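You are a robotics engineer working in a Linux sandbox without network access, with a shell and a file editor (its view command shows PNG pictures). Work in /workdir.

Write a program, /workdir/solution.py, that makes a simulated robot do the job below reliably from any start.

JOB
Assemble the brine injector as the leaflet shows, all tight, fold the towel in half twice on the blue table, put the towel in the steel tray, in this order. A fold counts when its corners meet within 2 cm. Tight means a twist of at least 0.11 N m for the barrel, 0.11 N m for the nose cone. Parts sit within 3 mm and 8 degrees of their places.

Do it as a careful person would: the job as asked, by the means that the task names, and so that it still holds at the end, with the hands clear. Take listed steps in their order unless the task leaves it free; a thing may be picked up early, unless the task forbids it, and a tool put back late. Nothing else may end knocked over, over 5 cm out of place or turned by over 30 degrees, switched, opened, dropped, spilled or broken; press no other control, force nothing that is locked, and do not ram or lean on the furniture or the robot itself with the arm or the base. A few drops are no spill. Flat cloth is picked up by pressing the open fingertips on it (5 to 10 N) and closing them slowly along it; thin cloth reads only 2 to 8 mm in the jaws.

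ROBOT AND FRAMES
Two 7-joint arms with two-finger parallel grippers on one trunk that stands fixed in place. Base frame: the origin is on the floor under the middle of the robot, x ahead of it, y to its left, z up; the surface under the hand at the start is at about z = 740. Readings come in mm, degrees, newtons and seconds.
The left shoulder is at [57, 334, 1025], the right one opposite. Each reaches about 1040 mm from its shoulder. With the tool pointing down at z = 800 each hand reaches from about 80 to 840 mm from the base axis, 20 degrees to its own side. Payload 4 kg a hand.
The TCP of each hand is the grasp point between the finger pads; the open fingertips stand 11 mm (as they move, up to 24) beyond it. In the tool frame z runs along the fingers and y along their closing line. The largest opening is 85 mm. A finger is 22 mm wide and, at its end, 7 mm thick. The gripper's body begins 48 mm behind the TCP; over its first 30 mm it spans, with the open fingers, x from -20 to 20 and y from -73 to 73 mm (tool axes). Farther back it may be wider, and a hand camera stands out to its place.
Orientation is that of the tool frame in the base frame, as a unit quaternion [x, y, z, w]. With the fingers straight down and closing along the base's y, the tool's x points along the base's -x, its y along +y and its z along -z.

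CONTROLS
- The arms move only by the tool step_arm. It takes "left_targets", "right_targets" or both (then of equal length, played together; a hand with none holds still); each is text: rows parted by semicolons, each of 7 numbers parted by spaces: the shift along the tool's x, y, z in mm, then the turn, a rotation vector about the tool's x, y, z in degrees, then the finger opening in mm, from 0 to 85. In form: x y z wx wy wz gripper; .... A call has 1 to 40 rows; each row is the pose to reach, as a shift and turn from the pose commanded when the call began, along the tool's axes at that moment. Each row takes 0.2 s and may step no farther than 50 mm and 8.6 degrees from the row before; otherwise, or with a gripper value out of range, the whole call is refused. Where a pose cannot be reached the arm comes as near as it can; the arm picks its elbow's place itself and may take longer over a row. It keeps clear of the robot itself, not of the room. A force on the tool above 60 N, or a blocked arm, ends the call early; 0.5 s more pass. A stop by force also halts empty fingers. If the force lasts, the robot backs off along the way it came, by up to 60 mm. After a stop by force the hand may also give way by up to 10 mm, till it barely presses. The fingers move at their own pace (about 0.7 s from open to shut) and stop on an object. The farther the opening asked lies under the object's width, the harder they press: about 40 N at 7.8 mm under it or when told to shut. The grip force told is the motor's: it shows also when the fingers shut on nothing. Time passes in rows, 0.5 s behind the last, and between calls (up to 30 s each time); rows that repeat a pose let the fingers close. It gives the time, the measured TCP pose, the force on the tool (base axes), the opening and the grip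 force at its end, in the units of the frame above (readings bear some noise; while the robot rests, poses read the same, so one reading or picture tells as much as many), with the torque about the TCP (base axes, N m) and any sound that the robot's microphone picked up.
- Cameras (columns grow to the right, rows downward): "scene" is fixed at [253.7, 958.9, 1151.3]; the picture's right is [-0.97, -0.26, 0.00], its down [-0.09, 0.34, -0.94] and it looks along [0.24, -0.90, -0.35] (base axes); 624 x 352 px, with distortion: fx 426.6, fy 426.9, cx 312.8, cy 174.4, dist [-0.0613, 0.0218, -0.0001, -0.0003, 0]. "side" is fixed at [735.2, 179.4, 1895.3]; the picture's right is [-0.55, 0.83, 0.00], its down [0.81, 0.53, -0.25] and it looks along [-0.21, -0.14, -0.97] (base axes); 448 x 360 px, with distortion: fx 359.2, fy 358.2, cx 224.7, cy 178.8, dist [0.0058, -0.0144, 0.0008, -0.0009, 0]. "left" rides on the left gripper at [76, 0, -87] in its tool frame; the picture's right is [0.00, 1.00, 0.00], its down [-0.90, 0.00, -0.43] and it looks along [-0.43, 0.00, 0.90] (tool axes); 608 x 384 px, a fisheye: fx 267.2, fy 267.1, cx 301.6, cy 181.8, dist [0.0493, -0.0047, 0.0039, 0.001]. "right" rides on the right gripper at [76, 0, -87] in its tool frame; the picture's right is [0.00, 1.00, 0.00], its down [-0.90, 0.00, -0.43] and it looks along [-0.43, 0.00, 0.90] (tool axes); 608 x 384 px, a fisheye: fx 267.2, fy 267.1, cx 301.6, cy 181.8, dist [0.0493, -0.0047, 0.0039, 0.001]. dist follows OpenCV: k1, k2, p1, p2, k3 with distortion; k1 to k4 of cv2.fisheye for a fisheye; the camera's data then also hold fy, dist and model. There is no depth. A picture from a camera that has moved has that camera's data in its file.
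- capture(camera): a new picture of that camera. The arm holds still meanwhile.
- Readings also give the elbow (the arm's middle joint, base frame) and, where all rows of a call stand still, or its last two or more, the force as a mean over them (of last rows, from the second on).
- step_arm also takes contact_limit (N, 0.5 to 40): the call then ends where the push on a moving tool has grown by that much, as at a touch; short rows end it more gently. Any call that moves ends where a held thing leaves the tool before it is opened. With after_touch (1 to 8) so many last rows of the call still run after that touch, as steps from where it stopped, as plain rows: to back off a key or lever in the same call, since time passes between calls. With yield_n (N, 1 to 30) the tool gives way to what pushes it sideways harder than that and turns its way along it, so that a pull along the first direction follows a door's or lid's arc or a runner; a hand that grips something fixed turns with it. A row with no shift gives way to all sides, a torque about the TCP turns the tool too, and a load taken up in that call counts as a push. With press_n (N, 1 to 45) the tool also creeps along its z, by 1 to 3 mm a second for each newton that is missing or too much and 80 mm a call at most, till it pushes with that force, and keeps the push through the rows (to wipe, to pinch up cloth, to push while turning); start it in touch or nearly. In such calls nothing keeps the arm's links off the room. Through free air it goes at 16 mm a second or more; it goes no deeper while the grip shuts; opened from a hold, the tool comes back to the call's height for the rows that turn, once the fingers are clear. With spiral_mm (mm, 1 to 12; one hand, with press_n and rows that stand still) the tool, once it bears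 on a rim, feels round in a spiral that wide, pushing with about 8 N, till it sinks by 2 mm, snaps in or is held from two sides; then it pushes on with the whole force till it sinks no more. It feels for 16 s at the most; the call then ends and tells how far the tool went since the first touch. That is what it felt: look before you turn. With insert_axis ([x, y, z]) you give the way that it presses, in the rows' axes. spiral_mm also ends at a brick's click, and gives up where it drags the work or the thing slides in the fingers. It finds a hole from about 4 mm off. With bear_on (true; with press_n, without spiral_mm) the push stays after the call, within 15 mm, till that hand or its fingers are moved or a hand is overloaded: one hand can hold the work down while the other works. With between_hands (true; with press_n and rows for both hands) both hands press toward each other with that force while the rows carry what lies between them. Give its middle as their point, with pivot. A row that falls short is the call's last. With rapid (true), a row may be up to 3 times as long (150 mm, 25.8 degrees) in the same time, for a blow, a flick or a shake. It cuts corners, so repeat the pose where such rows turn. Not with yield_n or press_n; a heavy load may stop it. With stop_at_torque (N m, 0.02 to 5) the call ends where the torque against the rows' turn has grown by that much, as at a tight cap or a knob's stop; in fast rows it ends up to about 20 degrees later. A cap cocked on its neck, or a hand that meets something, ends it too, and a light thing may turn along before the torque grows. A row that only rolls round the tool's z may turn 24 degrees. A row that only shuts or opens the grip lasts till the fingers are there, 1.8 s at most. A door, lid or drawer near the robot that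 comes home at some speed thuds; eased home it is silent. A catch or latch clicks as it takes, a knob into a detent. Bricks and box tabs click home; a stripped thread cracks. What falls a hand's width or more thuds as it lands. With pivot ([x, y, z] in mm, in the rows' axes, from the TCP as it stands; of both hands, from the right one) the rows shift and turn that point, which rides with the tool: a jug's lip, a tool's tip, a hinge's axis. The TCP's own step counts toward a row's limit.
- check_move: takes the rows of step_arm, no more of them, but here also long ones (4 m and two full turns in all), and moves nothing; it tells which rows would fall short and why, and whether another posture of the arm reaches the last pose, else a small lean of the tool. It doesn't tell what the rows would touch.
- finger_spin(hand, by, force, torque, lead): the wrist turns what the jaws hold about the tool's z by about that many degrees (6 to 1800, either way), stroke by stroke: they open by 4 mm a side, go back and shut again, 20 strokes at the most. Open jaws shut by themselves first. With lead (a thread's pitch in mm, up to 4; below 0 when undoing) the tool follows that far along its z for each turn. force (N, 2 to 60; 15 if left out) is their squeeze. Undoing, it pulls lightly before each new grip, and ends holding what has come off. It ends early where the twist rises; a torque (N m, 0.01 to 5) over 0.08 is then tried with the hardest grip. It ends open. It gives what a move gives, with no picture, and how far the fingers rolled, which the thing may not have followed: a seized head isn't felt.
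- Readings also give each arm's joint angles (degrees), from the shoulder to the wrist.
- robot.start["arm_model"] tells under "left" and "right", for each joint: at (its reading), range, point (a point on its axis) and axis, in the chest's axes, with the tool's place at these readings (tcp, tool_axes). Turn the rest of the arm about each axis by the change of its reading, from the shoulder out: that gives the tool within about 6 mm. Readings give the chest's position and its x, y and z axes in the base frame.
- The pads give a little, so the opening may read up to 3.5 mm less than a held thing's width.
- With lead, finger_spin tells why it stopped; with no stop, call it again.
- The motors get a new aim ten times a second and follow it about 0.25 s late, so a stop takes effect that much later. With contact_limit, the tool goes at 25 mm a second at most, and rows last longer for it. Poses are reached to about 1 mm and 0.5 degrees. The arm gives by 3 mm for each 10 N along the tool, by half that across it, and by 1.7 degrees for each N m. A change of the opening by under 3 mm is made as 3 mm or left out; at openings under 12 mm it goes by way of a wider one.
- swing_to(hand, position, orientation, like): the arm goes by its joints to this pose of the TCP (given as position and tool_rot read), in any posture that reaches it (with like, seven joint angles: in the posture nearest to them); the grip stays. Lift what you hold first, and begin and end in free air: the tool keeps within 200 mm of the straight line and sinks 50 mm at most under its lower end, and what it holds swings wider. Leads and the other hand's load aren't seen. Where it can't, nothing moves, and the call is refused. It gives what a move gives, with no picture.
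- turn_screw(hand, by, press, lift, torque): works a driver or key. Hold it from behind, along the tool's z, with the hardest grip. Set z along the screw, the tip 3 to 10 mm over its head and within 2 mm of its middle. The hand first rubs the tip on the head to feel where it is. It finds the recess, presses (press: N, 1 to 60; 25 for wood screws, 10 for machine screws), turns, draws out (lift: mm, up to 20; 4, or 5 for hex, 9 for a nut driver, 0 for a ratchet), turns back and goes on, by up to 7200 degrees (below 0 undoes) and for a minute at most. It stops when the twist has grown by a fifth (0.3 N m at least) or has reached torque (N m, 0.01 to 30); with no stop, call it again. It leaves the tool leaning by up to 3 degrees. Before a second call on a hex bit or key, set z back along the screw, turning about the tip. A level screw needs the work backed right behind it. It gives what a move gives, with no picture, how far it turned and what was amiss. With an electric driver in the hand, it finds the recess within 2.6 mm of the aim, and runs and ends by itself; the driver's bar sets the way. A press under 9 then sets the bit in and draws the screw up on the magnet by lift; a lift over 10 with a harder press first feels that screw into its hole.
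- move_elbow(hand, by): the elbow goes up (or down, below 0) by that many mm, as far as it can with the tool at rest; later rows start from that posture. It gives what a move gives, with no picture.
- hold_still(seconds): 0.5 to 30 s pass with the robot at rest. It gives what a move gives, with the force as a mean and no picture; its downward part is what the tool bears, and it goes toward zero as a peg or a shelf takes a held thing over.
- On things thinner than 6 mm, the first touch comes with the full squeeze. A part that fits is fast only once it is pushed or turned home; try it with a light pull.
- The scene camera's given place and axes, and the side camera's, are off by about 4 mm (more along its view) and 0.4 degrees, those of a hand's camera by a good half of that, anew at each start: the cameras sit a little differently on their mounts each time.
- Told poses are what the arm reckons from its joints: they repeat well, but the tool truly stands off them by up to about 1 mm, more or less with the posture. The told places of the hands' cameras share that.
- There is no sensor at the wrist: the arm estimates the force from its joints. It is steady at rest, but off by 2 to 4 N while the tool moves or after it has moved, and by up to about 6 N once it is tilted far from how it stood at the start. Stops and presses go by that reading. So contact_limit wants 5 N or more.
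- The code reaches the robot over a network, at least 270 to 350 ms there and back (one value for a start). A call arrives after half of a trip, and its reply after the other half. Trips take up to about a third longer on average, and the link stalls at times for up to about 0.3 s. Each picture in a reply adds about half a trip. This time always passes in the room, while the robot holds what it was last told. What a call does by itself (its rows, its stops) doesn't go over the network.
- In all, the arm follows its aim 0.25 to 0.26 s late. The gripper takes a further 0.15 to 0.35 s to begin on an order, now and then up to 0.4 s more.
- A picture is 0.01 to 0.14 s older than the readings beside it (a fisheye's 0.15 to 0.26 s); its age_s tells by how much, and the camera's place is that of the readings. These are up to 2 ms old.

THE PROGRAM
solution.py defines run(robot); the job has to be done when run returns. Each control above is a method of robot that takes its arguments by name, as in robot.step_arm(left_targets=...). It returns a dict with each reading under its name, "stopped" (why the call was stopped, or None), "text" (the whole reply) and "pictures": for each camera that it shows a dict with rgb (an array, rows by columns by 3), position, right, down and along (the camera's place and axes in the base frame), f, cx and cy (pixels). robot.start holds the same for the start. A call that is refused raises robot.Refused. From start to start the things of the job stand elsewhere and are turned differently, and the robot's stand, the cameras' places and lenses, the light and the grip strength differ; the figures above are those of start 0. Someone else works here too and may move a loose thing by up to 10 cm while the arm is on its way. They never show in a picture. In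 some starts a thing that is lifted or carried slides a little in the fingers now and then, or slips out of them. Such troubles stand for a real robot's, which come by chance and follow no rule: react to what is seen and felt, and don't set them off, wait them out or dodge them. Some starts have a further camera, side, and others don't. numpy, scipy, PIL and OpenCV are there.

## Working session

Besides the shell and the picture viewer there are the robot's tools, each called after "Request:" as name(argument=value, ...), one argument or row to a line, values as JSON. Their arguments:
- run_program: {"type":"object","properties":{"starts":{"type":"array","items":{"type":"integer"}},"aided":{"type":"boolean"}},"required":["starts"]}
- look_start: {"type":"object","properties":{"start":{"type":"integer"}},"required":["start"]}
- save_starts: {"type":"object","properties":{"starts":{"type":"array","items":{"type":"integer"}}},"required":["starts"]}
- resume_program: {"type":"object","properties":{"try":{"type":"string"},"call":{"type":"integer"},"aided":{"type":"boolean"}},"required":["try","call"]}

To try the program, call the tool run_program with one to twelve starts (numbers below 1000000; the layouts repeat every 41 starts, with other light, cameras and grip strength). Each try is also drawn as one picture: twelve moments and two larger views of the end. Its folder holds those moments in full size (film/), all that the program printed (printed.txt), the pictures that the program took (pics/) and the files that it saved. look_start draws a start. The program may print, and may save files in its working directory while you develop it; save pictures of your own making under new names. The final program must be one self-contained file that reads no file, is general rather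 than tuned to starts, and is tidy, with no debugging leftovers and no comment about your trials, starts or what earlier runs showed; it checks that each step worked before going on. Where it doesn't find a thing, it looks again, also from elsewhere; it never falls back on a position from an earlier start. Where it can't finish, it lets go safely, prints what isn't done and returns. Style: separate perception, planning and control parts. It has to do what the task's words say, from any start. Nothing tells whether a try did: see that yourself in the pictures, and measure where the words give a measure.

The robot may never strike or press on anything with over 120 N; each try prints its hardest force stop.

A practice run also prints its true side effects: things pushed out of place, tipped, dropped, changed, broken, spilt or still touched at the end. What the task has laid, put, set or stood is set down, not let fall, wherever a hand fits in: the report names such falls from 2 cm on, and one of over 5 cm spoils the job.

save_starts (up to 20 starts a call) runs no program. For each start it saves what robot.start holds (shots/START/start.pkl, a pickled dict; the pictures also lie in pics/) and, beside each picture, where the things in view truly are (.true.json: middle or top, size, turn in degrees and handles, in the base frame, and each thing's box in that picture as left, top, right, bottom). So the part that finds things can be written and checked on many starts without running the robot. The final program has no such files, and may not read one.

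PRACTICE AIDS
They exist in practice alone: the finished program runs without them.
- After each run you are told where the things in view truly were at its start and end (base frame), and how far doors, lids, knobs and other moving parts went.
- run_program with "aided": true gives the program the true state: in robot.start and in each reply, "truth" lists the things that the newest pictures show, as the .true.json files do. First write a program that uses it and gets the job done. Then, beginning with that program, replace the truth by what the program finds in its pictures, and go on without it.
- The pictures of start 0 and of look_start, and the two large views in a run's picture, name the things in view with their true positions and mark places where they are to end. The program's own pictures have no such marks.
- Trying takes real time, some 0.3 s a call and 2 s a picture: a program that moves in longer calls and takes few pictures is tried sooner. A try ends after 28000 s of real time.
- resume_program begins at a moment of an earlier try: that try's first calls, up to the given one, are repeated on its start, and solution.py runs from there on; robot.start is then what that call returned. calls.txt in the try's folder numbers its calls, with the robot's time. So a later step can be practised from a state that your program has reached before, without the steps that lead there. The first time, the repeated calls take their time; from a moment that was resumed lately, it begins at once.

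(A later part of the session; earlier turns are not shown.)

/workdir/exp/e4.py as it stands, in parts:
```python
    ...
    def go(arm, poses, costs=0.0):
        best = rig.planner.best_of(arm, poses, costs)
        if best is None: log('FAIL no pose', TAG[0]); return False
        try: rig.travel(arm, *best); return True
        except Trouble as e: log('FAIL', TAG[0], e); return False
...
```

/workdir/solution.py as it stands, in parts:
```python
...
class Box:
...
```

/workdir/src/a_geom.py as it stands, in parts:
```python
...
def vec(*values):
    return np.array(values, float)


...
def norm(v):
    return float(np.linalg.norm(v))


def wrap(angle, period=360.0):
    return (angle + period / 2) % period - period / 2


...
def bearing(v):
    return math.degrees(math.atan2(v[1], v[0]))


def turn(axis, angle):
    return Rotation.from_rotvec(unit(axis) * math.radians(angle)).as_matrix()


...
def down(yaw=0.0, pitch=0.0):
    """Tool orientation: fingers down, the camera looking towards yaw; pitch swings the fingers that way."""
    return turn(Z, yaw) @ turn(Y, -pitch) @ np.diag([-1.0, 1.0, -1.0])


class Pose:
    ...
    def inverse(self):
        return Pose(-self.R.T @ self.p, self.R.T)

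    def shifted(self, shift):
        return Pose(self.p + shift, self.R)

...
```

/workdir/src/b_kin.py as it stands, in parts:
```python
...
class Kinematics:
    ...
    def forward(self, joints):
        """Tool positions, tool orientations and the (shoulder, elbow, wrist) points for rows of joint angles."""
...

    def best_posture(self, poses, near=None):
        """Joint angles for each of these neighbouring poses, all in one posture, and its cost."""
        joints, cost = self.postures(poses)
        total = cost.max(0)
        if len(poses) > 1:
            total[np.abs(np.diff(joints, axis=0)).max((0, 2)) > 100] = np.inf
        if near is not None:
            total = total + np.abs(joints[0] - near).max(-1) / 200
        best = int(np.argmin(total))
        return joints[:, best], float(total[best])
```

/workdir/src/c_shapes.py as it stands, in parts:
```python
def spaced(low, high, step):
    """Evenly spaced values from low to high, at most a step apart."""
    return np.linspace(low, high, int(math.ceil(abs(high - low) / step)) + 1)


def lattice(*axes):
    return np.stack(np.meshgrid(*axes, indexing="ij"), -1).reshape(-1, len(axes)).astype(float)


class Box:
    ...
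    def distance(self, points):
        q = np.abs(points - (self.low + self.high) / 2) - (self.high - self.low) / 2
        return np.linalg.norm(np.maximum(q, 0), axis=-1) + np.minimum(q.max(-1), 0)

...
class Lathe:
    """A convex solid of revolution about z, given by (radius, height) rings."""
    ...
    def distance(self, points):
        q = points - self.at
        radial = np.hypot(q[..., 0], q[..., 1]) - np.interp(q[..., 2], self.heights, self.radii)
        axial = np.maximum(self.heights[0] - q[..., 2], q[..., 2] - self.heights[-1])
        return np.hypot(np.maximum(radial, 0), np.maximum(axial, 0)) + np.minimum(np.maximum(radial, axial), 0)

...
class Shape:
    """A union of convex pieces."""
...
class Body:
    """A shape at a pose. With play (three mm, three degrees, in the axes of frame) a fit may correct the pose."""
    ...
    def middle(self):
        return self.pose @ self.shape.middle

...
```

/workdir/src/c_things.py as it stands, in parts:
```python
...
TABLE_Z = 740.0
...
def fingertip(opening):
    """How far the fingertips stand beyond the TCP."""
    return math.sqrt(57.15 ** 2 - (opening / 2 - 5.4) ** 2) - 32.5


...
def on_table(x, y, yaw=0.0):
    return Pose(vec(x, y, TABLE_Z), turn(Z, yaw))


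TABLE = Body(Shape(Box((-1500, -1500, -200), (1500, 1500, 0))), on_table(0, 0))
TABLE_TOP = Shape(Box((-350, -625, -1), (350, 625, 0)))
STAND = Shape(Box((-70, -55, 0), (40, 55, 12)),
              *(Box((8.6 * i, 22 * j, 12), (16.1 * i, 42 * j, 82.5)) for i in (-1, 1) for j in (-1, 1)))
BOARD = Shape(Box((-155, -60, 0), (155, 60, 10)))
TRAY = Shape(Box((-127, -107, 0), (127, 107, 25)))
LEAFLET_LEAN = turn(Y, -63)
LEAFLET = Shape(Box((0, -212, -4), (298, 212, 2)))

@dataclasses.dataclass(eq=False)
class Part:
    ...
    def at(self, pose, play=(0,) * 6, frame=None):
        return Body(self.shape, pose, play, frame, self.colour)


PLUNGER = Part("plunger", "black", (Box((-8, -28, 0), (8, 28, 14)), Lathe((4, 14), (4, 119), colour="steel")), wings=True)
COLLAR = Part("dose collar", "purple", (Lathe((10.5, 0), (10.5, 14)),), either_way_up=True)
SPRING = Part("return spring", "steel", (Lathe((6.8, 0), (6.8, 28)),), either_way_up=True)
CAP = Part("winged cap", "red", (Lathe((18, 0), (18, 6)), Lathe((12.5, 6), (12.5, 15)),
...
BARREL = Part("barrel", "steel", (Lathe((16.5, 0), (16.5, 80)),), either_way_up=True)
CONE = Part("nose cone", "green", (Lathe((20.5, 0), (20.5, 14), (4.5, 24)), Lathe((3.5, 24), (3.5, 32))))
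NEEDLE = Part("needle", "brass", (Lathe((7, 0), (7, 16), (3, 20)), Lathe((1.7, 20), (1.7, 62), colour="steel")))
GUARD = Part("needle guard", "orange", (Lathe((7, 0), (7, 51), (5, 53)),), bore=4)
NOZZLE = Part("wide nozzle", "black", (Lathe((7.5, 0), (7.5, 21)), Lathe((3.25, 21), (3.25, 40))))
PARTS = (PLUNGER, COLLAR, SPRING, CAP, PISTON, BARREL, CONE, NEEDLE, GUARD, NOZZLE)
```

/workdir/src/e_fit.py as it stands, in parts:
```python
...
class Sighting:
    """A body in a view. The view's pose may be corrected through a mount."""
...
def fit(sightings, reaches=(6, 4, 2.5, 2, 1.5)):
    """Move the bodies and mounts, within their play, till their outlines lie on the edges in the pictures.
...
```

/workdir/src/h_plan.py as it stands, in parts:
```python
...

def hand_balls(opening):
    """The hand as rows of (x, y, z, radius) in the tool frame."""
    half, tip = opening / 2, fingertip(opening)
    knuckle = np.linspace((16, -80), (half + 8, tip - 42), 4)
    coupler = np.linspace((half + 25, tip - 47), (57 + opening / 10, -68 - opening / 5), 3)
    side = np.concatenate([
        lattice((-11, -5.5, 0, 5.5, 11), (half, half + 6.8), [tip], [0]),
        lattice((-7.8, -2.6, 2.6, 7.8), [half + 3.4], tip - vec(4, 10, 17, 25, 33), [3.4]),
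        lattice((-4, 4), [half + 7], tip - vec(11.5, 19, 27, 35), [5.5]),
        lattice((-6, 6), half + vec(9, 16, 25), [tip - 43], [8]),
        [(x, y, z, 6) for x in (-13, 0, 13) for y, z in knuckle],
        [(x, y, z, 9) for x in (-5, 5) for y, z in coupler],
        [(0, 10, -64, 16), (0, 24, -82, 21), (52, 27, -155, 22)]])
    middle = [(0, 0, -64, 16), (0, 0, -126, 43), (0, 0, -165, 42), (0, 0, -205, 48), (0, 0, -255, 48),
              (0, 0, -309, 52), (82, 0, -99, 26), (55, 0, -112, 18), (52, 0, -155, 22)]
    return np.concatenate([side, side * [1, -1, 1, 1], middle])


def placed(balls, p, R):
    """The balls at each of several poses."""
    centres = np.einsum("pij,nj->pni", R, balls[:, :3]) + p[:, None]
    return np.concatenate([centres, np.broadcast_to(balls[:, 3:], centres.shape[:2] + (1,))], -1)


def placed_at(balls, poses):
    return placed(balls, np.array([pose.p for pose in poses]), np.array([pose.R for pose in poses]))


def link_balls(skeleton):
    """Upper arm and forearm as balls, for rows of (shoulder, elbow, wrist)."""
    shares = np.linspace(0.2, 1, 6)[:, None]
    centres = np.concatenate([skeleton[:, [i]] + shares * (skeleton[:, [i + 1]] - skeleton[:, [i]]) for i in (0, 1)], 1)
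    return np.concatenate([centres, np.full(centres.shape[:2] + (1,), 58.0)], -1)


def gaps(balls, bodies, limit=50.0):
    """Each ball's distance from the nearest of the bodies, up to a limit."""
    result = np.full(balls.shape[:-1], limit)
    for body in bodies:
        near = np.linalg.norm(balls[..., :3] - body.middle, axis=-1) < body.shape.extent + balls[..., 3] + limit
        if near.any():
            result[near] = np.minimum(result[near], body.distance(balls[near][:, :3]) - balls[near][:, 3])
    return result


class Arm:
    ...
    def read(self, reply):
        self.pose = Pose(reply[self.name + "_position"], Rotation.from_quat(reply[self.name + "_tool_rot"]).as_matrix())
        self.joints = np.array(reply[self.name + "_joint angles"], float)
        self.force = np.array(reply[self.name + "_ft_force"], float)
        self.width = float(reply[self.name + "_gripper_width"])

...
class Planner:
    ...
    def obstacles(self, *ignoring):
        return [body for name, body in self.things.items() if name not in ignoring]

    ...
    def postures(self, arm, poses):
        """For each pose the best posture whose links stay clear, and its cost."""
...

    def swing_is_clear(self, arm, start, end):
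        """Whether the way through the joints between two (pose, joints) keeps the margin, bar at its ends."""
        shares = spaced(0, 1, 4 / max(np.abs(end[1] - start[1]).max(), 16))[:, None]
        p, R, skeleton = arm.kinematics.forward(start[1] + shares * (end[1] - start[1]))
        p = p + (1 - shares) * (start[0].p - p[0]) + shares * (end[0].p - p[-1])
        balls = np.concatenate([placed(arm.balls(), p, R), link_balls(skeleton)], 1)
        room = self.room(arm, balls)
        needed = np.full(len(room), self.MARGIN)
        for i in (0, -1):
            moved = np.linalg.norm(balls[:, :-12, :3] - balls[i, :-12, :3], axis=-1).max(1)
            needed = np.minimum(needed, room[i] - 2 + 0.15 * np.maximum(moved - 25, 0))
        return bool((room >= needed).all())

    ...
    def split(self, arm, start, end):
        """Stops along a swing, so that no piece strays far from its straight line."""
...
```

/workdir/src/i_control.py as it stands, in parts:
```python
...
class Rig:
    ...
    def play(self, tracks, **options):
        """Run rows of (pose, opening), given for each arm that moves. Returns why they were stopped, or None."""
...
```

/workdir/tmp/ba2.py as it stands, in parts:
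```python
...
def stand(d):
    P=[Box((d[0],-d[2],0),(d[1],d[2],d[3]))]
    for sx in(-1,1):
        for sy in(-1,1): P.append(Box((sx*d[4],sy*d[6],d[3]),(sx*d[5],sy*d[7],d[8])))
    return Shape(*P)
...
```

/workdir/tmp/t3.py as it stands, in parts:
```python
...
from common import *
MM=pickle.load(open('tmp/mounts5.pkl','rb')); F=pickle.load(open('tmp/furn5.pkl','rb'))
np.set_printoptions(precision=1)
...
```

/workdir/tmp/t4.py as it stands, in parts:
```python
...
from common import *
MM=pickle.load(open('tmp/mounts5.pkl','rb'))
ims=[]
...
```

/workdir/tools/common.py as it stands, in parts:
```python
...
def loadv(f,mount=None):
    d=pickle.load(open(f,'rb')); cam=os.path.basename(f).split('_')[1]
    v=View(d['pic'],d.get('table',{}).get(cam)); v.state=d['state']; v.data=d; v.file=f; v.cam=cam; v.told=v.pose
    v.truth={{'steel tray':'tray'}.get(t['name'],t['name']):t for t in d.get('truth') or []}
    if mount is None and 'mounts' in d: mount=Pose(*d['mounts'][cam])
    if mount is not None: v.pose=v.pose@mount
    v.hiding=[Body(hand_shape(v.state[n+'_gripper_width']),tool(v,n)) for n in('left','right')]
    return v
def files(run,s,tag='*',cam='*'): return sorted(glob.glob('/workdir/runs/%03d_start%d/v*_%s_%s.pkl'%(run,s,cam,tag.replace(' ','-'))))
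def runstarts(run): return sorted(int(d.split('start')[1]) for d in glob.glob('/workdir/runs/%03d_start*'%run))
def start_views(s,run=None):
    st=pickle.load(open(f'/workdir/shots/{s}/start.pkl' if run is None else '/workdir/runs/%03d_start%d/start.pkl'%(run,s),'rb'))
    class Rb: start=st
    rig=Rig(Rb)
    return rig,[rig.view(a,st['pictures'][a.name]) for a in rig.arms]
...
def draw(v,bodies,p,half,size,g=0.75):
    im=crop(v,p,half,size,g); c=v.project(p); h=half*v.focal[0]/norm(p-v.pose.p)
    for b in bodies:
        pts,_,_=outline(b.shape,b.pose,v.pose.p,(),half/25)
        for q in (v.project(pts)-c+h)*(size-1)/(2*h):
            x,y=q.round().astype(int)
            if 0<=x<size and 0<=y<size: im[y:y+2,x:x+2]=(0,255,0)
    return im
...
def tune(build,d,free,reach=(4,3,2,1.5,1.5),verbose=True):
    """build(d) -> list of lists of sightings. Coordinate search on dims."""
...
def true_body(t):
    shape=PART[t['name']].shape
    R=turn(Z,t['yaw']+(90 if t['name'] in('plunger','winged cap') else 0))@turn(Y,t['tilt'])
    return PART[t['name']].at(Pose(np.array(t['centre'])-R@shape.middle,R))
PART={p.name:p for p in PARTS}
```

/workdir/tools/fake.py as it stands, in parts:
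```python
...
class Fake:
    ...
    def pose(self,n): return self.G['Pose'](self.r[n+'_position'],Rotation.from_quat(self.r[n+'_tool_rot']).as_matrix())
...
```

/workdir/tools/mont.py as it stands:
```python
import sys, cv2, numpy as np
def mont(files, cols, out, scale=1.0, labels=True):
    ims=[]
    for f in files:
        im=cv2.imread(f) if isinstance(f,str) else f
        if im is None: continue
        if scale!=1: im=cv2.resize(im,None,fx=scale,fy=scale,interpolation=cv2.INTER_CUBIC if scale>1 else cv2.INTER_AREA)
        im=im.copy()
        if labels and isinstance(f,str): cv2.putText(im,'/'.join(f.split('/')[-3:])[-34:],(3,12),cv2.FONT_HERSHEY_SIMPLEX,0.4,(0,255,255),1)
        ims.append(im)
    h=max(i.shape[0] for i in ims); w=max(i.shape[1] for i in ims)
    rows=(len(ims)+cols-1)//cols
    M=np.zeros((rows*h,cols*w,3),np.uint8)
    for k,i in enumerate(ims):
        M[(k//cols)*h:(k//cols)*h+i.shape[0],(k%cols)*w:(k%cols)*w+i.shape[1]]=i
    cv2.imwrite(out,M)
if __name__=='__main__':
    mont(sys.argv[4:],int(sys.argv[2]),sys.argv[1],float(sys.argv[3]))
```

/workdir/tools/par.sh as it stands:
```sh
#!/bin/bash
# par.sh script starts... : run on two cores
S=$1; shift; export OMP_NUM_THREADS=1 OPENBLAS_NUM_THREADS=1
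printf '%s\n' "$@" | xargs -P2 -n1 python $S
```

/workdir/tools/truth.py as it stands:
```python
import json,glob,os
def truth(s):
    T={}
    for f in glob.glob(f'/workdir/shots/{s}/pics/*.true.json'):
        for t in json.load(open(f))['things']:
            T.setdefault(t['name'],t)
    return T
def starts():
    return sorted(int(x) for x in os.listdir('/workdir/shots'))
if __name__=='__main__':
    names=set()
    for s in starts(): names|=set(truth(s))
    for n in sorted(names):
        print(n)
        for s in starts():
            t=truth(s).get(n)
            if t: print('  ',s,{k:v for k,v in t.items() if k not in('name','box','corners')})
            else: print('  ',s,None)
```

View /workdir/tmp/a.png

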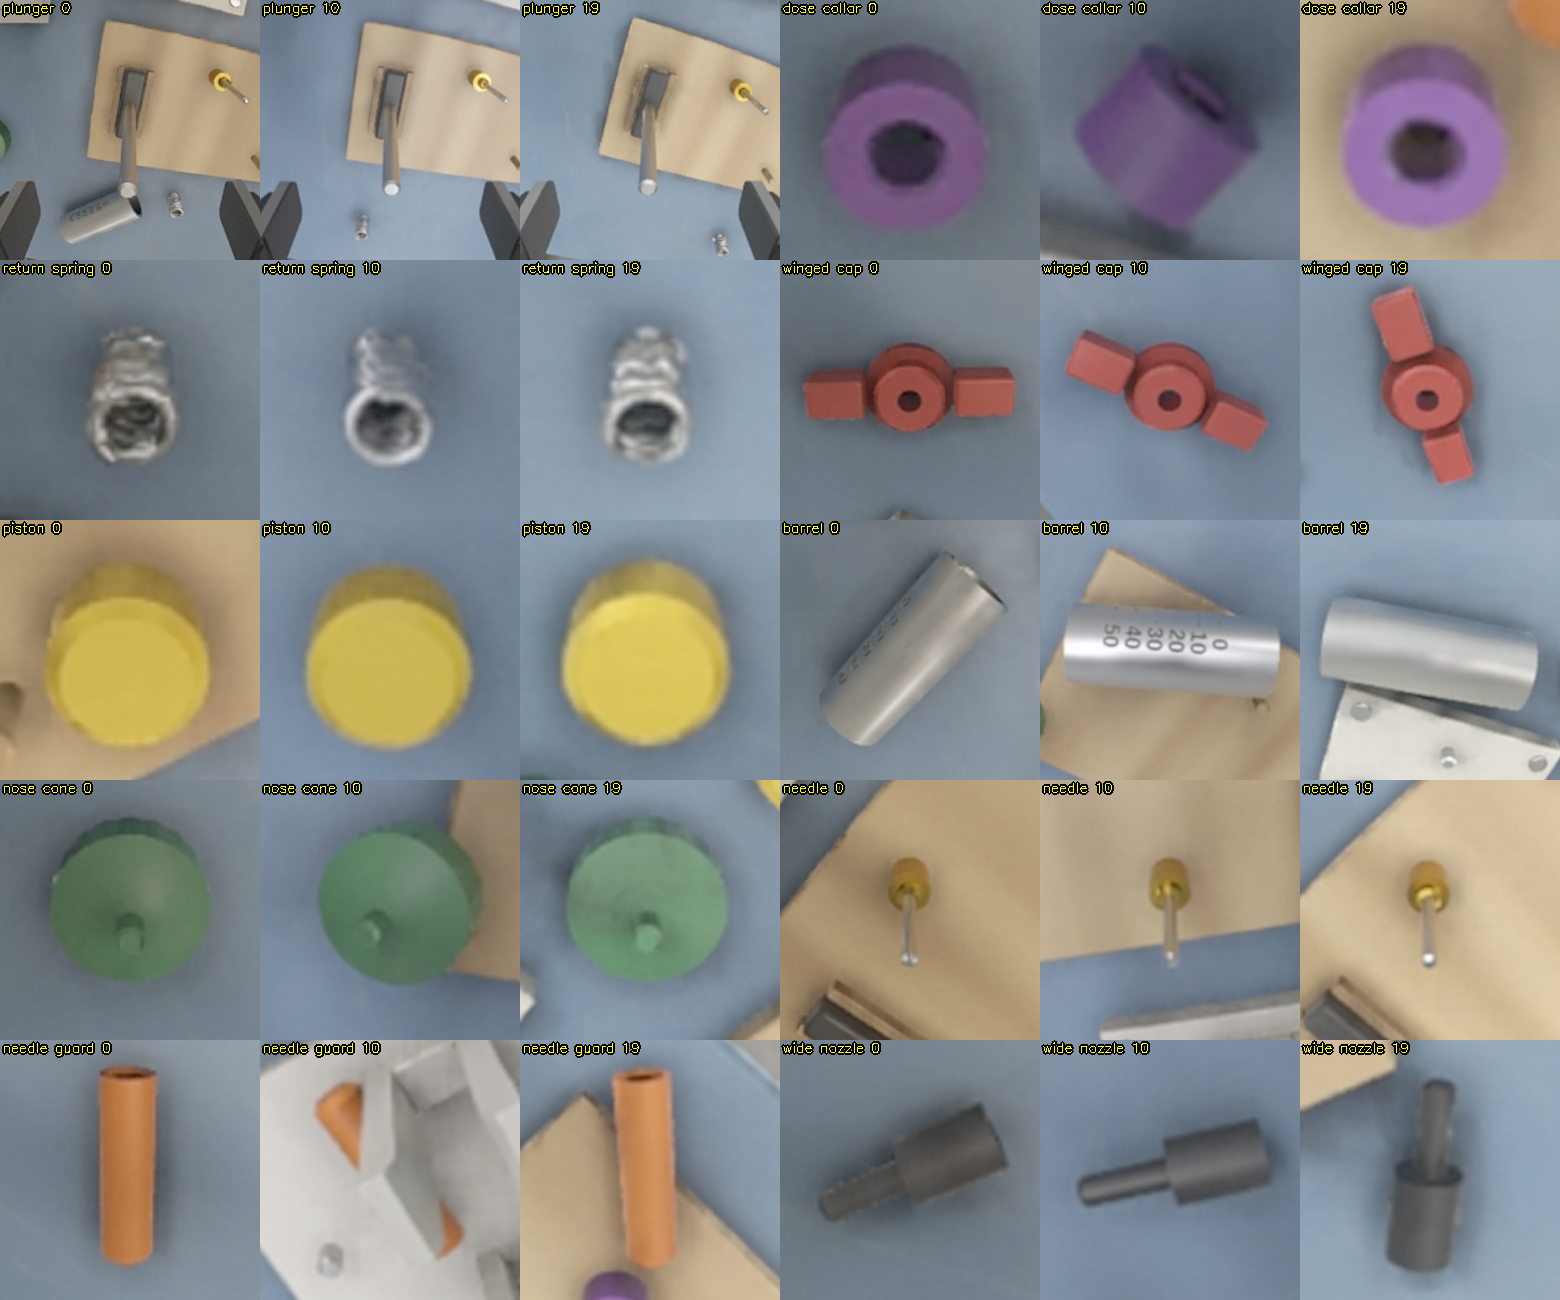

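```bash
cd /workdir && cat > tmp/t5.py <<'EOF'
import sys; sys.path.insert(0,'tools')
from common import *
MM=pickle.load(open('tmp/mounts5.pkl','rb')); F=pickle.load(open('tmp/furn5.pkl','rb'))
M={
'plunger':(lambda d:(Box((-d[0],-d[1],0),(d[0],d[1],d[2])),Lathe((d[3],d[2]),(d[3],d[4]),colour='steel')),[8,28,14,4,119]),
'dose collar':(lambda d:(Lathe((d[0],0),(d[0],d[1])),),[10.5,14]),
'return spring':(lambda d:(Lathe((d[0],0),(d[0],d[1])),),[6.8,28]),
'winged cap':(lambda d:(Lathe((d[0],0),(d[0],d[1])),Lathe((d[2],d[1]),(d[2],d[3])),Box((-d[4],d[5],0),(d[4],d[6],d[7])),Box((-d[4],-d[5],0),(d[4],-d[6],d[7]))),[18,6,12.5,15,8,17,40,14]),
'piston':(lambda d:(Lathe((d[0],0),(d[0],d[1]),(d[2],d[3])),),[13,16,10.3,19]),
'barrel':(lambda d:(Lathe((d[0],0),(d[0],d[1])),),[16.5,80]),
'nose cone':(lambda d:(Lathe((d[0],0),(d[0],d[1]),(d[2],d[3])),Lathe((d[4],d[3]),(d[4],d[5]))),[20.5,14,4.5,24,3.5,32]),
'needle':(lambda d:(Lathe((d[0],0),(d[0],d[1]),(d[2],d[3])),Lathe((d[4],d[3]),(d[4],d[5]),colour='steel')),[7,16,3,20,1.7,62]),
'needle guard':(lambda d:(Lathe((d[0],0),(d[0],d[1]),(d[2],d[3])),),[7,51,5,53]),
'wide nozzle':(lambda d:(Lathe((d[0],0),(d[0],d[1])),Lathe((d[2],d[1]),(d[2],d[3]))),[7.5,21,3.25,40]),
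}
name=sys.argv[1].replace('_',' '); mk,d0=M[name]; part=PART[name]
data=[]
for s in runstarts(5):
    V=[loadv(f,Pose(MM[s]['left'])) for f in files(5,s,name)]
    if len(V)<2 or name not in V[0].truth: continue
    t=V[0].truth[name]
    if t['tilt'] not in (0,90) or t!=V[1].truth.get(name) and t['centre']!=V[1].truth.get(name,{}).get('centre'): continue
    if t['foot_top_z'][0] not in (740,750): continue
    b=true_body(t); hid=[Body(STAND,Pose(*F[s]['stand']))]+[true_body(x) for n,x in V[0].truth.items() if n in PART and n!=name]
    sup=fit([Sighting(v,b:=b.at(b.pose,(3,3,2,0,0,5)),hiding=v.hiding+hid) for v in V[:1]])
    data.append((s,V,true_body(t),hid,t))
data=data[:7]
def build(d):
    sh=Shape(*mk(d)); out=[]
    for s,V,b,hid,t in data:
        R=b.pose.R; low=((sh.vertices-sh.middle)@R[2]).min()
        body=Body(sh,Pose(vec(*b.middle[:2],t['foot_top_z'][0]-low)-R@sh.middle,R),(2,2,0.5,0,0,3),colour=part.colour)
        out.append([Sighting(v,body,hiding=v.hiding,spacing=max(1,sh.extent/25)) for v in V])
    return out
d=tune(build,d0,range(len(d0)),reach=(3,2,2,1.5,1.5),verbose=False)
E=[]
for S,(s,V,b,hid,t) in zip(build(d),data):
    S[0].body.play[2]=3
    sup=fit(S); E.append([*(S[0].body.middle-b.middle),sup])
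print(name,len(data),d,'\n   err',np.mean(E,0),np.std(E,0))
EOF
time tools/par.sh tmp/t5.py plunger dose_collar return_spring winged_cap piston barrel nose_cone needle needle_guard wide_nozzle
```

```text
dose collar 7 [10.32 15.01] 
   err [ 0.48 -0.25  1.75  0.92] [0.57 0.65 0.73 0.02]
return spring 7 [ 5.52 28.13] 
   err [-0.08 -0.19  2.49  0.61] [0.68 0.5  1.65 0.09]
plunger 7 [  7.86  27.35  16.08   3.86 118.91] 
   err [-0.06 -0.12  0.9   0.65] [0.33 0.74 0.62 0.09]
piston 7 [12.93 17.21  9.84 18.84] 
   err [ 0.1  -0.42  1.96  0.91] [0.62 0.5  0.46 0.04]
barrel 6 [16.65 80.23] 
   err [0.12 0.1  1.4  0.54] [0.66 0.73 0.51 0.27]
winged cap 7 [17.68  7.73 13.21 15.32  7.3  17.88 39.48 15.31] 
   err [ 0.25 -0.28  1.11  0.83] [0.75 0.7  0.74 0.03]
nose cone 7 [20.44 15.83  4.5  22.84  3.63 32.16] 
   err [ 0.04 -0.33  1.02  0.8 ] [0.65 0.66 0.6  0.1 ]
needle 7 [ 6.74 18.12  3.   19.53  1.91 62.21] 
   err [ 0.11 -0.3   0.82  0.74] [0.71 0.6  0.98 0.04]
needle guard 7 [ 6.97 50.89  6.05 52.14] 
   err [ 0.2  -0.57  1.6   0.94] [0.68 0.87 0.58 0.01]
wide nozzle 7 [ 7.34 20.15  3.47 40.3 ] 
   err [ 0.16 -0.49  1.84  0.84] [0.66 0.59 0.56 0.06]
real	0m33.396s
user	1m3.495s
sys	0m1.128s
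```

```bash
cd /workdir && python - <<'EOF'
import re
s=open('src/c_things.py').read()
i=s.index('@dataclasses.dataclass')
s=s[:i]+'''@dataclasses.dataclass(frozen=True)
class Grip:
    """A stretch along a part's z that the pads may hold."""

    low: float
    high: float
    width: float
    wing: float = 0.0  # how far out along the part's y it lies; there the pads close along x only


@dataclasses.dataclass(eq=False)
class Part:
    name: str
    colour: str
    pieces: tuple
    grips: tuple
    seat: float  # height of its lower end over the table, once assembled
    entry: float  # the same, where it first meets what takes it
    joint: str = "loose"  # or "push", "screw"
    place: float = 0.0  # along the stand's x
    slide: float = 0.0  # the last of its way, where no hand fits in
    bore: float = 0.0  # radius of a blind hole in the lower end
    either_way_up: bool = False
    wings: bool = False  # it has a side, along its y, that has to line up with the forks

    def __post_init__(self):
        self.shape = Shape(*self.pieces)

    def at(self, pose, play=(0,) * 6, frame=None):
        return Body(self.shape, pose, play, frame, self.colour)


PLUNGER = Part("plunger", "black", (Box((-8, -28, 0), (8, 28, 16)), Lathe((4, 16), (4, 119), colour="steel")),
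               (Grip(70, 119, 8),), seat=12, entry=83, wings=True)
COLLAR = Part("dose collar", "purple", (Lathe((10.5, 0), (10.5, 14)),),
              (Grip(0, 14, 21),), seat=28, entry=131, slide=26, either_way_up=True)
SPRING = Part("return spring", "steel", (Lathe((6.3, 0), (6.3, 28)),),
              (Grip(0, 28, 13.5),), seat=42, entry=131, slide=6, either_way_up=True)
CAP = Part("winged cap", "red", (Lathe((18, 0), (18, 7)), Lathe((13.3, 7), (13.3, 15)),
                                 Box((-7.5, 18, 0), (7.5, 40, 15)), Box((-7.5, -18, 0), (7.5, -40, 15))),
           (Grip(0, 7, 36), Grip(0, 15, 15, 31), Grip(0, 15, 15, -31)), seat=70, entry=131, wings=True)
PISTON = Part("piston", "yellow", (Lathe((13, 0), (13, 16.5), (10, 19)),),
              (Grip(0, 16.5, 26),), seat=119, entry=131, joint="push", bore=4)
BARREL = Part("barrel", "steel", (Lathe((16.5, 0), (16.5, 80)),),
              (Grip(0, 80, 33),), seat=77, entry=138, joint="screw", either_way_up=True)
CONE = Part("nose cone", "green", (Lathe((20.5, 0), (20.5, 15.5), (4.5, 23)), Lathe((3.6, 23), (3.6, 32))),
            (Grip(0, 15.5, 41),), seat=145, entry=157, joint="screw")
NEEDLE = Part("needle", "brass", (Lathe((7, 0), (7, 17.5), (3, 20)), Lathe((1.9, 20), (1.9, 62), colour="steel")),
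              (Grip(0, 17.5, 14),), seat=169, entry=177, joint="push")
GUARD = Part("needle guard", "orange", (Lathe((7, 0), (7, 51.5), (6, 53)),),
             (Grip(0, 51.5, 14),), seat=183, entry=231, joint="push", bore=4)
NOZZLE = Part("wide nozzle", "black", (Lathe((7.5, 0), (7.5, 20)), Lathe((3.5, 20), (3.5, 40))),
              (Grip(0, 20, 15), Grip(23, 40, 7)), seat=12, entry=22, joint="push", place=-52)
PARTS = (PLUNGER, COLLAR, SPRING, CAP, PISTON, BARREL, CONE, NEEDLE, GUARD, NOZZLE)
'''
open('src/c_things.py','w').write(s)
EOF
cat > tmp/t6.py <<'EOF'
import sys; sys.path.insert(0,'tools')
from common import *
MM=pickle.load(open('tmp/mounts5.pkl','rb')); C=pickle.load(open('tmp/cal.pkl','rb'))
ims=[]
for s in (0,19):
    S=C[s][2]
    for f in files(5,s,'stand')+files(5,s,'helper')[:1]:
        v=loadv(f); v=loadv(f,Pose(MM[s][v.cam]))
        ims.append(draw(v,[Body(STAND,Pose(S))],S+[-15,0,35],85,400,1.0))
cv2.imwrite('tmp/a.png',np.vstack([np.hstack(ims[:4]),np.hstack(ims[4:])]))
EOF
python tmp/t6.py
```

```text
(no output)
```

View /workdir/tmp/a.png

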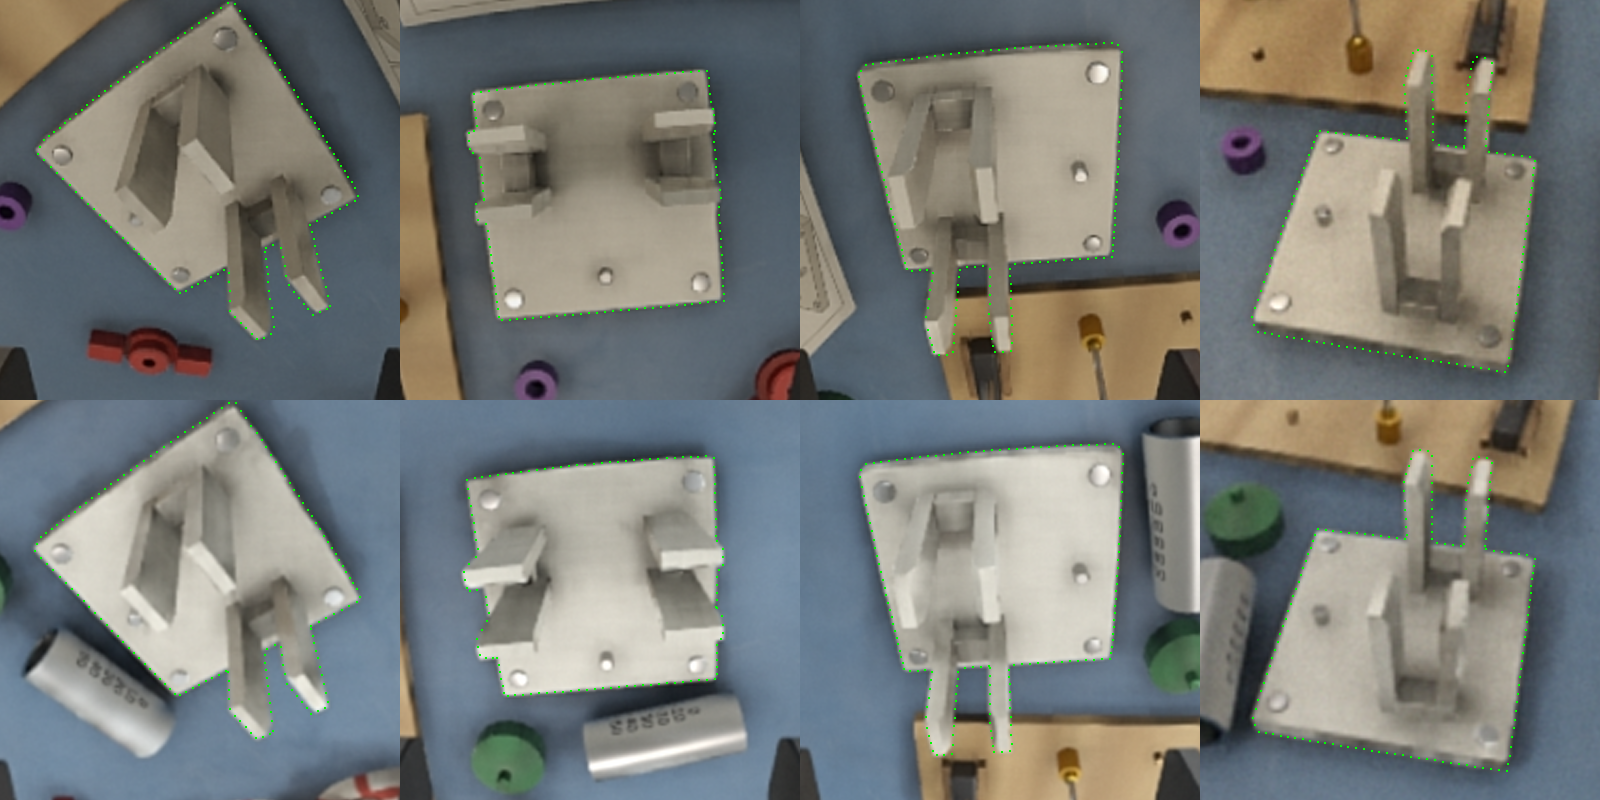

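```bash
cd /workdir && cat > tmp/t7.py <<'EOF'
import sys; sys.path.insert(0,'tools')
from common import *
MM=pickle.load(open('tmp/mounts5.pkl','rb')); C=pickle.load(open('tmp/cal.pkl','rb'))
ims=[];ims2=[]
s=0
S=C[s][2]
for f in files(5,s,'stand')+files(5,s,'helper')[:1]:
    v=loadv(f); v=loadv(f,Pose(MM[s][v.cam]))
    ims.append(draw(v,[Body(Shape(Lathe((3.2,12),(3.2,20),at=(-52,0))),Pose(S))],S+[-52,0,16],14,400,1.3))
    j=-1 if v.pose.p[1]>S[1] else 1
    if v.cam=='right': j=-1
    ims2.append(draw(v,[Body(Shape(Box((-8.6,29*j,12),(8.6,42*j,22))),Pose(S))],S+[0,33*j,20],25,400,1.0))
cv2.imwrite('tmp/a.png',np.vstack([np.hstack(ims),np.hstack(ims2)]))
EOF
python tmp/t7.py
```

```text
(no output)
```

View /workdir/tmp/a.png

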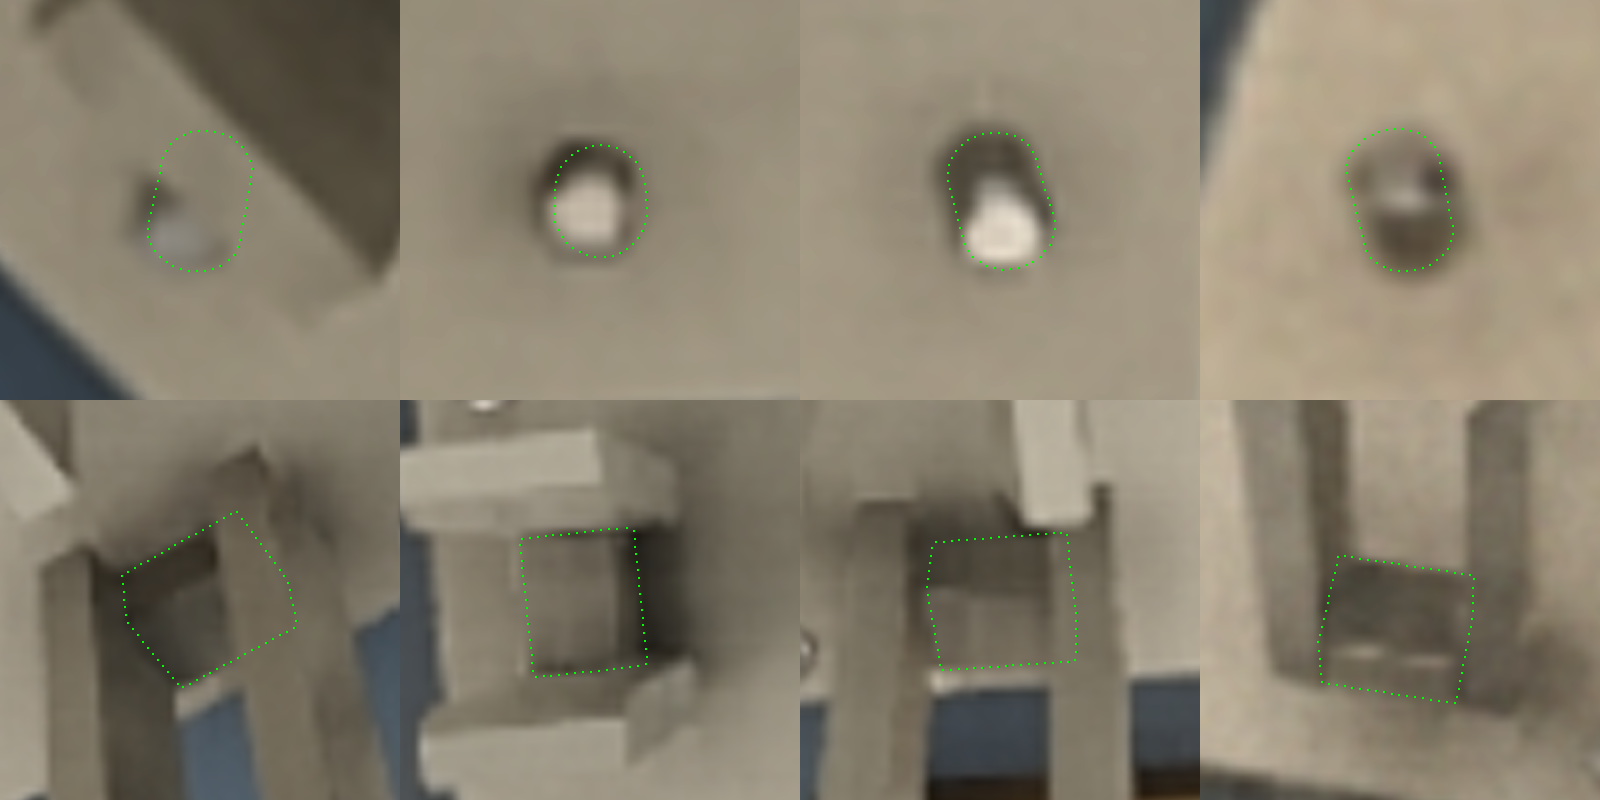

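```bash
cd /workdir && python - <<'EOF'
s=open('src/c_things.py').read()
s=s.replace('''STAND = Shape(Box((-70, -55, 0), (40, 55, 12)),
              *(Box((8.6 * i, 22 * j, 12), (16.1 * i, 42 * j, 82.5)) for i in (-1, 1) for j in (-1, 1)))''',
'''STAND = Shape(Box((-70, -55, 0), (40, 55, 12)),
              *(Box((8.6 * i, 22 * j, 12), (16.1 * i, 42 * j, 82.5)) for i in (-1, 1) for j in (-1, 1)),
              *(Box((-8.6, 29 * j, 12), (8.6, 42 * j, 22)) for j in (-1, 1)), Lathe((3.2, 12), (3.2, 20), at=(-52, 0)))''')
s=s.replace('seat=12, entry=22,','seat=12, entry=20,')
open('src/c_things.py','w').write(s)
s=open('src/h_plan.py').read()
s=s.replace('''    result = np.full(balls.shape[:-1], limit)
    for body in bodies:
        near = np.linalg.norm(balls[..., :3] - body.middle, axis=-1) < body.shape.extent + balls[..., 3] + limit
        if near.any():
            result[near] = np.minimum(result[near], body.distance(balls[near][:, :3]) - balls[near][:, 3])
    return result
''','''    x, y, z, radii = np.ascontiguousarray(balls.reshape(-1, 4).T)
    result, reach = np.full(len(radii), float(limit)), radii + limit
    for body in bodies:
        corners = body.pose @ body.shape.vertices
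        near = np.flatnonzero(z - reach < corners[:, 2].max())
        for values, low, high in zip((x, y), corners.min(0), corners.max(0)):
            near = near[np.abs(values[near] - (low + high) / 2) < (high - low) / 2 + reach[near]]
        if len(near):
            distances = body.distance(np.stack([x[near], y[near], z[near]], -1)) - radii[near]
            result[near] = np.minimum(result[near], distances)
    return result.reshape(balls.shape[:-1])
''')
s=s.replace('def hand_balls(opening):','@functools.lru_cache(maxsize=64)\ndef hand_balls(opening):')
s=s.replace('''    centres = np.einsum("pij,nj->pni", R, balls[:, :3]) + p[:, None]''','''    centres = balls[:, :3] @ R.transpose(0, 2, 1) + p[:, None]''')
s=s.replace('''        return [body for name, body in self.things.items() if name not in ignoring]''','''        return [body for name, body in self.things.items() if name not in ("table top", *ignoring)]''')
open('src/h_plan.py','w').write(s)
EOF
cat > src/h_plan2.py <<'EOF'


# ---------------------------------------------------------------------------
# Planning: how to hold a part
# ---------------------------------------------------------------------------

@dataclasses.dataclass(eq=False)
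class Hold:
    tool: Pose  # in the part's frame
    width: float
    slant: tuple  # (azimuth, tilt) of the fingers against the part's axis
    backoff: float  # how far the open hand draws back till it is clear of the part
    cost: float


@dataclasses.dataclass
class Access:
    """The hand at a part, where it takes it up or lets it go."""

    hold: Hold
    part: Pose
    opening: float
    cost: float
    joints: np.ndarray = None  # rows: at the part, drawn back, lifted

    @property
    def tool(self):
        return self.part @ self.hold.tool

    @property
    def back(self):
        return self.tool @ Pose(-self.hold.backoff * Z)


def shortfall(value, enough):
    """From 1 at nothing to 0 at enough."""
    return np.maximum(1 - value / enough, 0) ** 2


@functools.cache
def holds_of(part):
    """The ways in which the pads get a fair hold of a part."""
    holds = {}
    tilts = (0, 12, 24, 35, 45, 55, 70, 90, 110, 135)[:8 if part.either_way_up else 10]
    for grip in part.grips:
        tip, line = fingertip(grip.width), lattice([0], [grip.wing], spaced(grip.low, grip.high, 0.5))
        azimuths = (90, 270) if grip.wing else range(0, 360, 30) if part.wings else (0,)
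        spots = lattice(np.linspace(grip.low, grip.high, 5), (0, -7, 7), (3, 6, 11, 18))
        for slant in itertools.product(azimuths, {sign * tilt for tilt in tilts for sign in (1, -1)}):
            R = down(*slant)
            for height, aside, depth in spots:
                tool = Pose(vec(0, grip.wing, height) - R @ vec(aside, 0, tip - depth), R)
                local = tool.inverse() @ line
                touched = local[(np.abs(local[:, 0]) < 10) & (local[:, 2] < tip - 1) & (local[:, 2] > tip - 35)]
                key = (grip, slant, *np.rint(tool.p @ R / 3))
                if len(touched) < 7 or key in holds:
                    continue
                x, _, z = touched.mean(0)
                cost = (3 * shortfall(len(touched) / 2, 12) + shortfall(len(touched) / 2, 26) + (x / 8) ** 2
                        + max(tip - z - 16, 0) / 4 + abs(slant[1]) / 40 + 4 * (grip is not part.grips[0]))
                backoff = np.clip(tip - (tool.inverse() @ part.shape.vertices)[:, 2].min() + 25, 45, 95)
                holds[key] = Hold(tool, grip.width, slant, backoff, cost)
        for key in [key for key in holds if key[0] is grip]:
            balls = placed_at(hand_balls(grip.width + 2), [holds[key].tool])[0]
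            if (part.shape.distance(balls[:, :3]) - balls[:, 3] * np.where(balls[:, 3] > 5, 1.15, 1)).min() < 0.5:
                del holds[key]
    return list(holds.values())


def likenesses(part, pose, either_way=True):
    """The poses in which a part looks the same; the first has its y level."""
    if part.wings:
        return [pose @ Pose(np.zeros(3), turn(Z, spin)) for spin in (0, 180)]
    poses = [pose] + [pose @ Pose(part.shape.height * Z, turn(Y, 180))] * (part.either_way_up and either_way)
    return [one @ Pose(np.zeros(3), turn(Z, bearing(one.R[2]) + spin)) for one in poses for spin in range(0, 360, 15)]


class Station:
    """One end of a transfer: the poses a part may have there, and how far it is lifted from them."""

    LEVELS = ("table", "board")

    def __init__(self, planner, arm, part, poses, lift, costs=0.0, ignoring=()):
        self.planner, self.arm, self.poses, self.lift = planner, arm, poses, lift
        self.ignoring, self.costs = (part.name, *ignoring), np.zeros(len(poses)) + costs
        self.p, self.R = np.array([pose.p for pose in poses]), np.array([pose.R for pose in poses])
        self.guesses = {}

    def guess(self, holds):
        """For each hold and pose a first guess of the cost, from the arm's reach and the table alone."""
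        fresh = {hold.slant: hold for hold in sorted(holds, key=lambda hold: -hold.cost) if hold.slant not in self.guesses}
        for slant, hold in fresh.items():
            tools = [pose @ hold.tool for pose in self.poses]
            spans = np.array([norm(t.p - self.arm.kinematics.hand * t.R[:, 2] - self.arm.kinematics.shoulder) for t in tools])
            usable = np.flatnonzero((spans < 760) & (self.R[:, 2] @ hold.tool.R[:, 2] < 0.3))
            cost = np.full(len(tools), np.inf)
            if len(usable):
                cost[usable] = np.minimum(self.arm.kinematics.postures([tools[i] for i in usable])[1].min(1), 8)
            self.guesses[slant] = cost + self.costs
        lowest = [self.p[:, 2] + ((hold.tool @ hand_balls(hold.width)[:, :3]) @ self.R[:, 2].T - hand_balls(hold.width)[:, 3:]).min(0)
                  for hold in holds]
        return np.where(np.array(lowest) > TABLE_Z + 1.5, [self.guesses[hold.slant] for hold in holds], np.inf)

    def crowding(self, hold, opening, p, R, shifts):
        """What it costs that the hand comes near things, at these poses and shifted from them."""
        balls = hand_balls(opening) + np.outer(hand_balls(opening)[:, 3] > 20, (0, 0, 0, 7))
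        balls = np.concatenate([placed(balls, p + shift, R) for shift in shifts], 1)
        levels = gaps(balls, [self.planner.things[name] for name in self.LEVELS if name in self.planner.things], 6).min(1)
        others = gaps(balls, self.planner.obstacles(*self.LEVELS, *self.ignoring), 8).min(1)
        return np.where((levels > 1.5) & (others > 1.2), 2 * shortfall(levels, 6) + 4 * shortfall(others, 8), np.inf)

    def best(self, hold, guesses):
        """The cheapest access with this hold, or None."""
        rows = np.flatnonzero(np.isfinite(guesses))
        p, R = self.p[rows] + self.R[rows] @ hold.tool.p, self.R[rows] @ hold.tool.R
        cost = self.crowding(hold, hold.width, p, R, [rise * Z for rise in (0, min(15, self.lift), self.lift / 2, self.lift)])
        rows, p, R, cost = (values[np.isfinite(cost)] for values in (rows, p, R, cost))
        if not len(rows):
            return None
        back = [-way * R[:, :, 2] for way in (0, 10, 22, hold.backoff)]
        openings = np.minimum(hold.width + vec(13, 6), 85)
        spread = np.array([self.crowding(hold, opening, p, R, back) + extra for opening, extra in zip(openings, (0, 1.5))])
        cost = cost + spread.min(0)
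        for i in np.argsort(cost + guesses[rows])[:4]:
            access = Access(hold, self.poses[rows[i]], openings[spread[:, i].argmin()], cost[i] + self.costs[rows[i]])
            if np.isfinite(cost[i]):
                access.joints, strain = self.planner.posture(self.arm, [access.tool, access.back, access.tool.shifted(self.lift * Z)])
                if np.isfinite(strain):
                    return dataclasses.replace(access, cost=access.cost + strain)
        return None


def plan_transfer(holds, stations):
    """The cheapest accesses to the stations that share one hold, or None."""
    guesses = [station.guess(holds) for station in stations]
    bounds = np.array([hold.cost for hold in holds]) + sum(guess.min(1) for guess in guesses)
    best, least, patience = None, np.inf, 40
    for i in np.argsort(bounds):
        patience -= best is not None
        if bounds[i] >= least - 0.2 or not patience:
            break
        accesses = []
        for station, guess in zip(stations, guesses):
            if None not in accesses:
                accesses.append(station.best(holds[i], guess[i]))
        cost = np.inf if None in accesses else holds[i].cost + sum(access.cost for access in accesses)
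        if cost < least:
            best, least = accesses, cost
    return best, least


def pick_station(planner, arm, part, pose):
    poses = likenesses(part, pose)
    station = Station(planner, arm, part, poses, lift=40)
    return station


def seat_pose(part, stand, height):
    return stand.pose @ Pose(vec(part.place, 0, height))


def seat_station(planner, arm, part):
    pose = seat_pose(part, planner.things["stand"], part.seat + part.slide)
    return Station(planner, arm, part, likenesses(part, pose, False), lift=part.entry - part.seat - part.slide + 35)
EOF
python - <<'EOF'
s=open('/workdir/src/h_plan.py').read()
s=s.replace('''    def swing_is_clear(''','''    def posture(self, arm, poses):
        """Joint angles for each of these neighbouring poses, all in one posture with the links clear, and its cost."""
        joints, cost = arm.kinematics.postures(poses)
        cost = np.where(np.abs(joints - joints[0]).max((0, 2)) < 70, cost.max(0), np.inf)
        for best in np.argsort(cost)[[0, 3, 6, 10, 15]]:
            if np.isfinite(cost[best]) and gaps(link_balls(arm.kinematics.forward(joints[:, best])[2]), self.obstacles()).min() > 15:
                return joints[:, best], float(cost[best])
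        return None, np.inf

    def swing_is_clear(''')
open('/workdir/src/h_plan.py','w').write(s)
s=open('/workdir/src/b_kin.py').read()
i=s.index('\n    def best_posture')
open('/workdir/src/b_kin.py','w').write(s[:i])
EOF
cat >> tools/common.py <<'EOF'
def true_scene(s):
    T=truth(s); t=np.array(T['blue table']['top']); th={'table':TABLE}
    th['table top']=Body(TABLE_TOP,Pose(t)); th['stand']=Body(STAND,Pose(t+[-50,245,0]))
    if 'drying board' in T: b=T['drying board']; th['board']=Body(BOARD,on_table(*b['centre'][:2],b['yaw']+90))
    if 'leaflet' in T:
        l=T['leaflet']; R=turn(Z,wrap(l['yaw']+90,180)); th['leaflet']=Body(LEAFLET,Pose(vec(*l['centre'][:2],740)-R@vec(96,0,0),R@LEAFLET_LEAN))
    for n in PART:
        if n in T: th[n]=true_body(T[n])
    return th
EOF
cat > tmp/t8.py <<'EOF'
import sys; sys.path.insert(0,'tools')
from common import *
t=time.time()
H={p:holds_of(p) for p in PARTS}
if len(sys.argv)>2: print({p.name:len(h) for p,h in H.items()},time.time()-t)
for s in map(int,sys.argv[1:]):
    rig,V=start_views(s); rig.things.update(true_scene(s)); out='%2d'%s
    for p in PARTS:
        t=time.time()
        if p.name in rig.things:
            best,c=plan_transfer(H[p],[pick_station(rig.planner,rig.left,p,rig.things[p.name].pose),seat_station(rig.planner,rig.left,p)])
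            out+=' |%s '%p.name.split()[-1][:3]+('NONE' if best is None else '%d %.0f'%(best[0].hold.slant[1],c))+(' %.0fs'%(time.time()-t) if time.time()-t>3 else '')
        rig.things[p.name]=p.at(seat_pose(p,rig.things['stand'],p.seat))
    print(out,flush=True)
EOF
time python tmp/t8.py 0 1
```

```text
{'plunger': 12354, 'dose collar': 635, 'return spring': 683, 'winged cap': 3562, 'piston': 857, 'barrel': 743, 'nose cone': 866, 'needle': 859, 'needle guard': 1010, 'wide nozzle': 1228} 3.11549973487854
 0 |plu 0 0 |col -12 2 |spr 0 2 |cap NONE |pis 0 0 |bar 45 2 |con 0 2 |nee 0 2 |gua -90 3 |noz -55 8
 1 |plu 0 0 |col -12 2 |spr 0 2 |cap NONE |pis 12 2 |bar -45 2 |con 0 2 |nee 0 2 |gua 90 3 |noz 24 5
real	0m10.494s
user	0m10.625s
sys	0m0.056s
```

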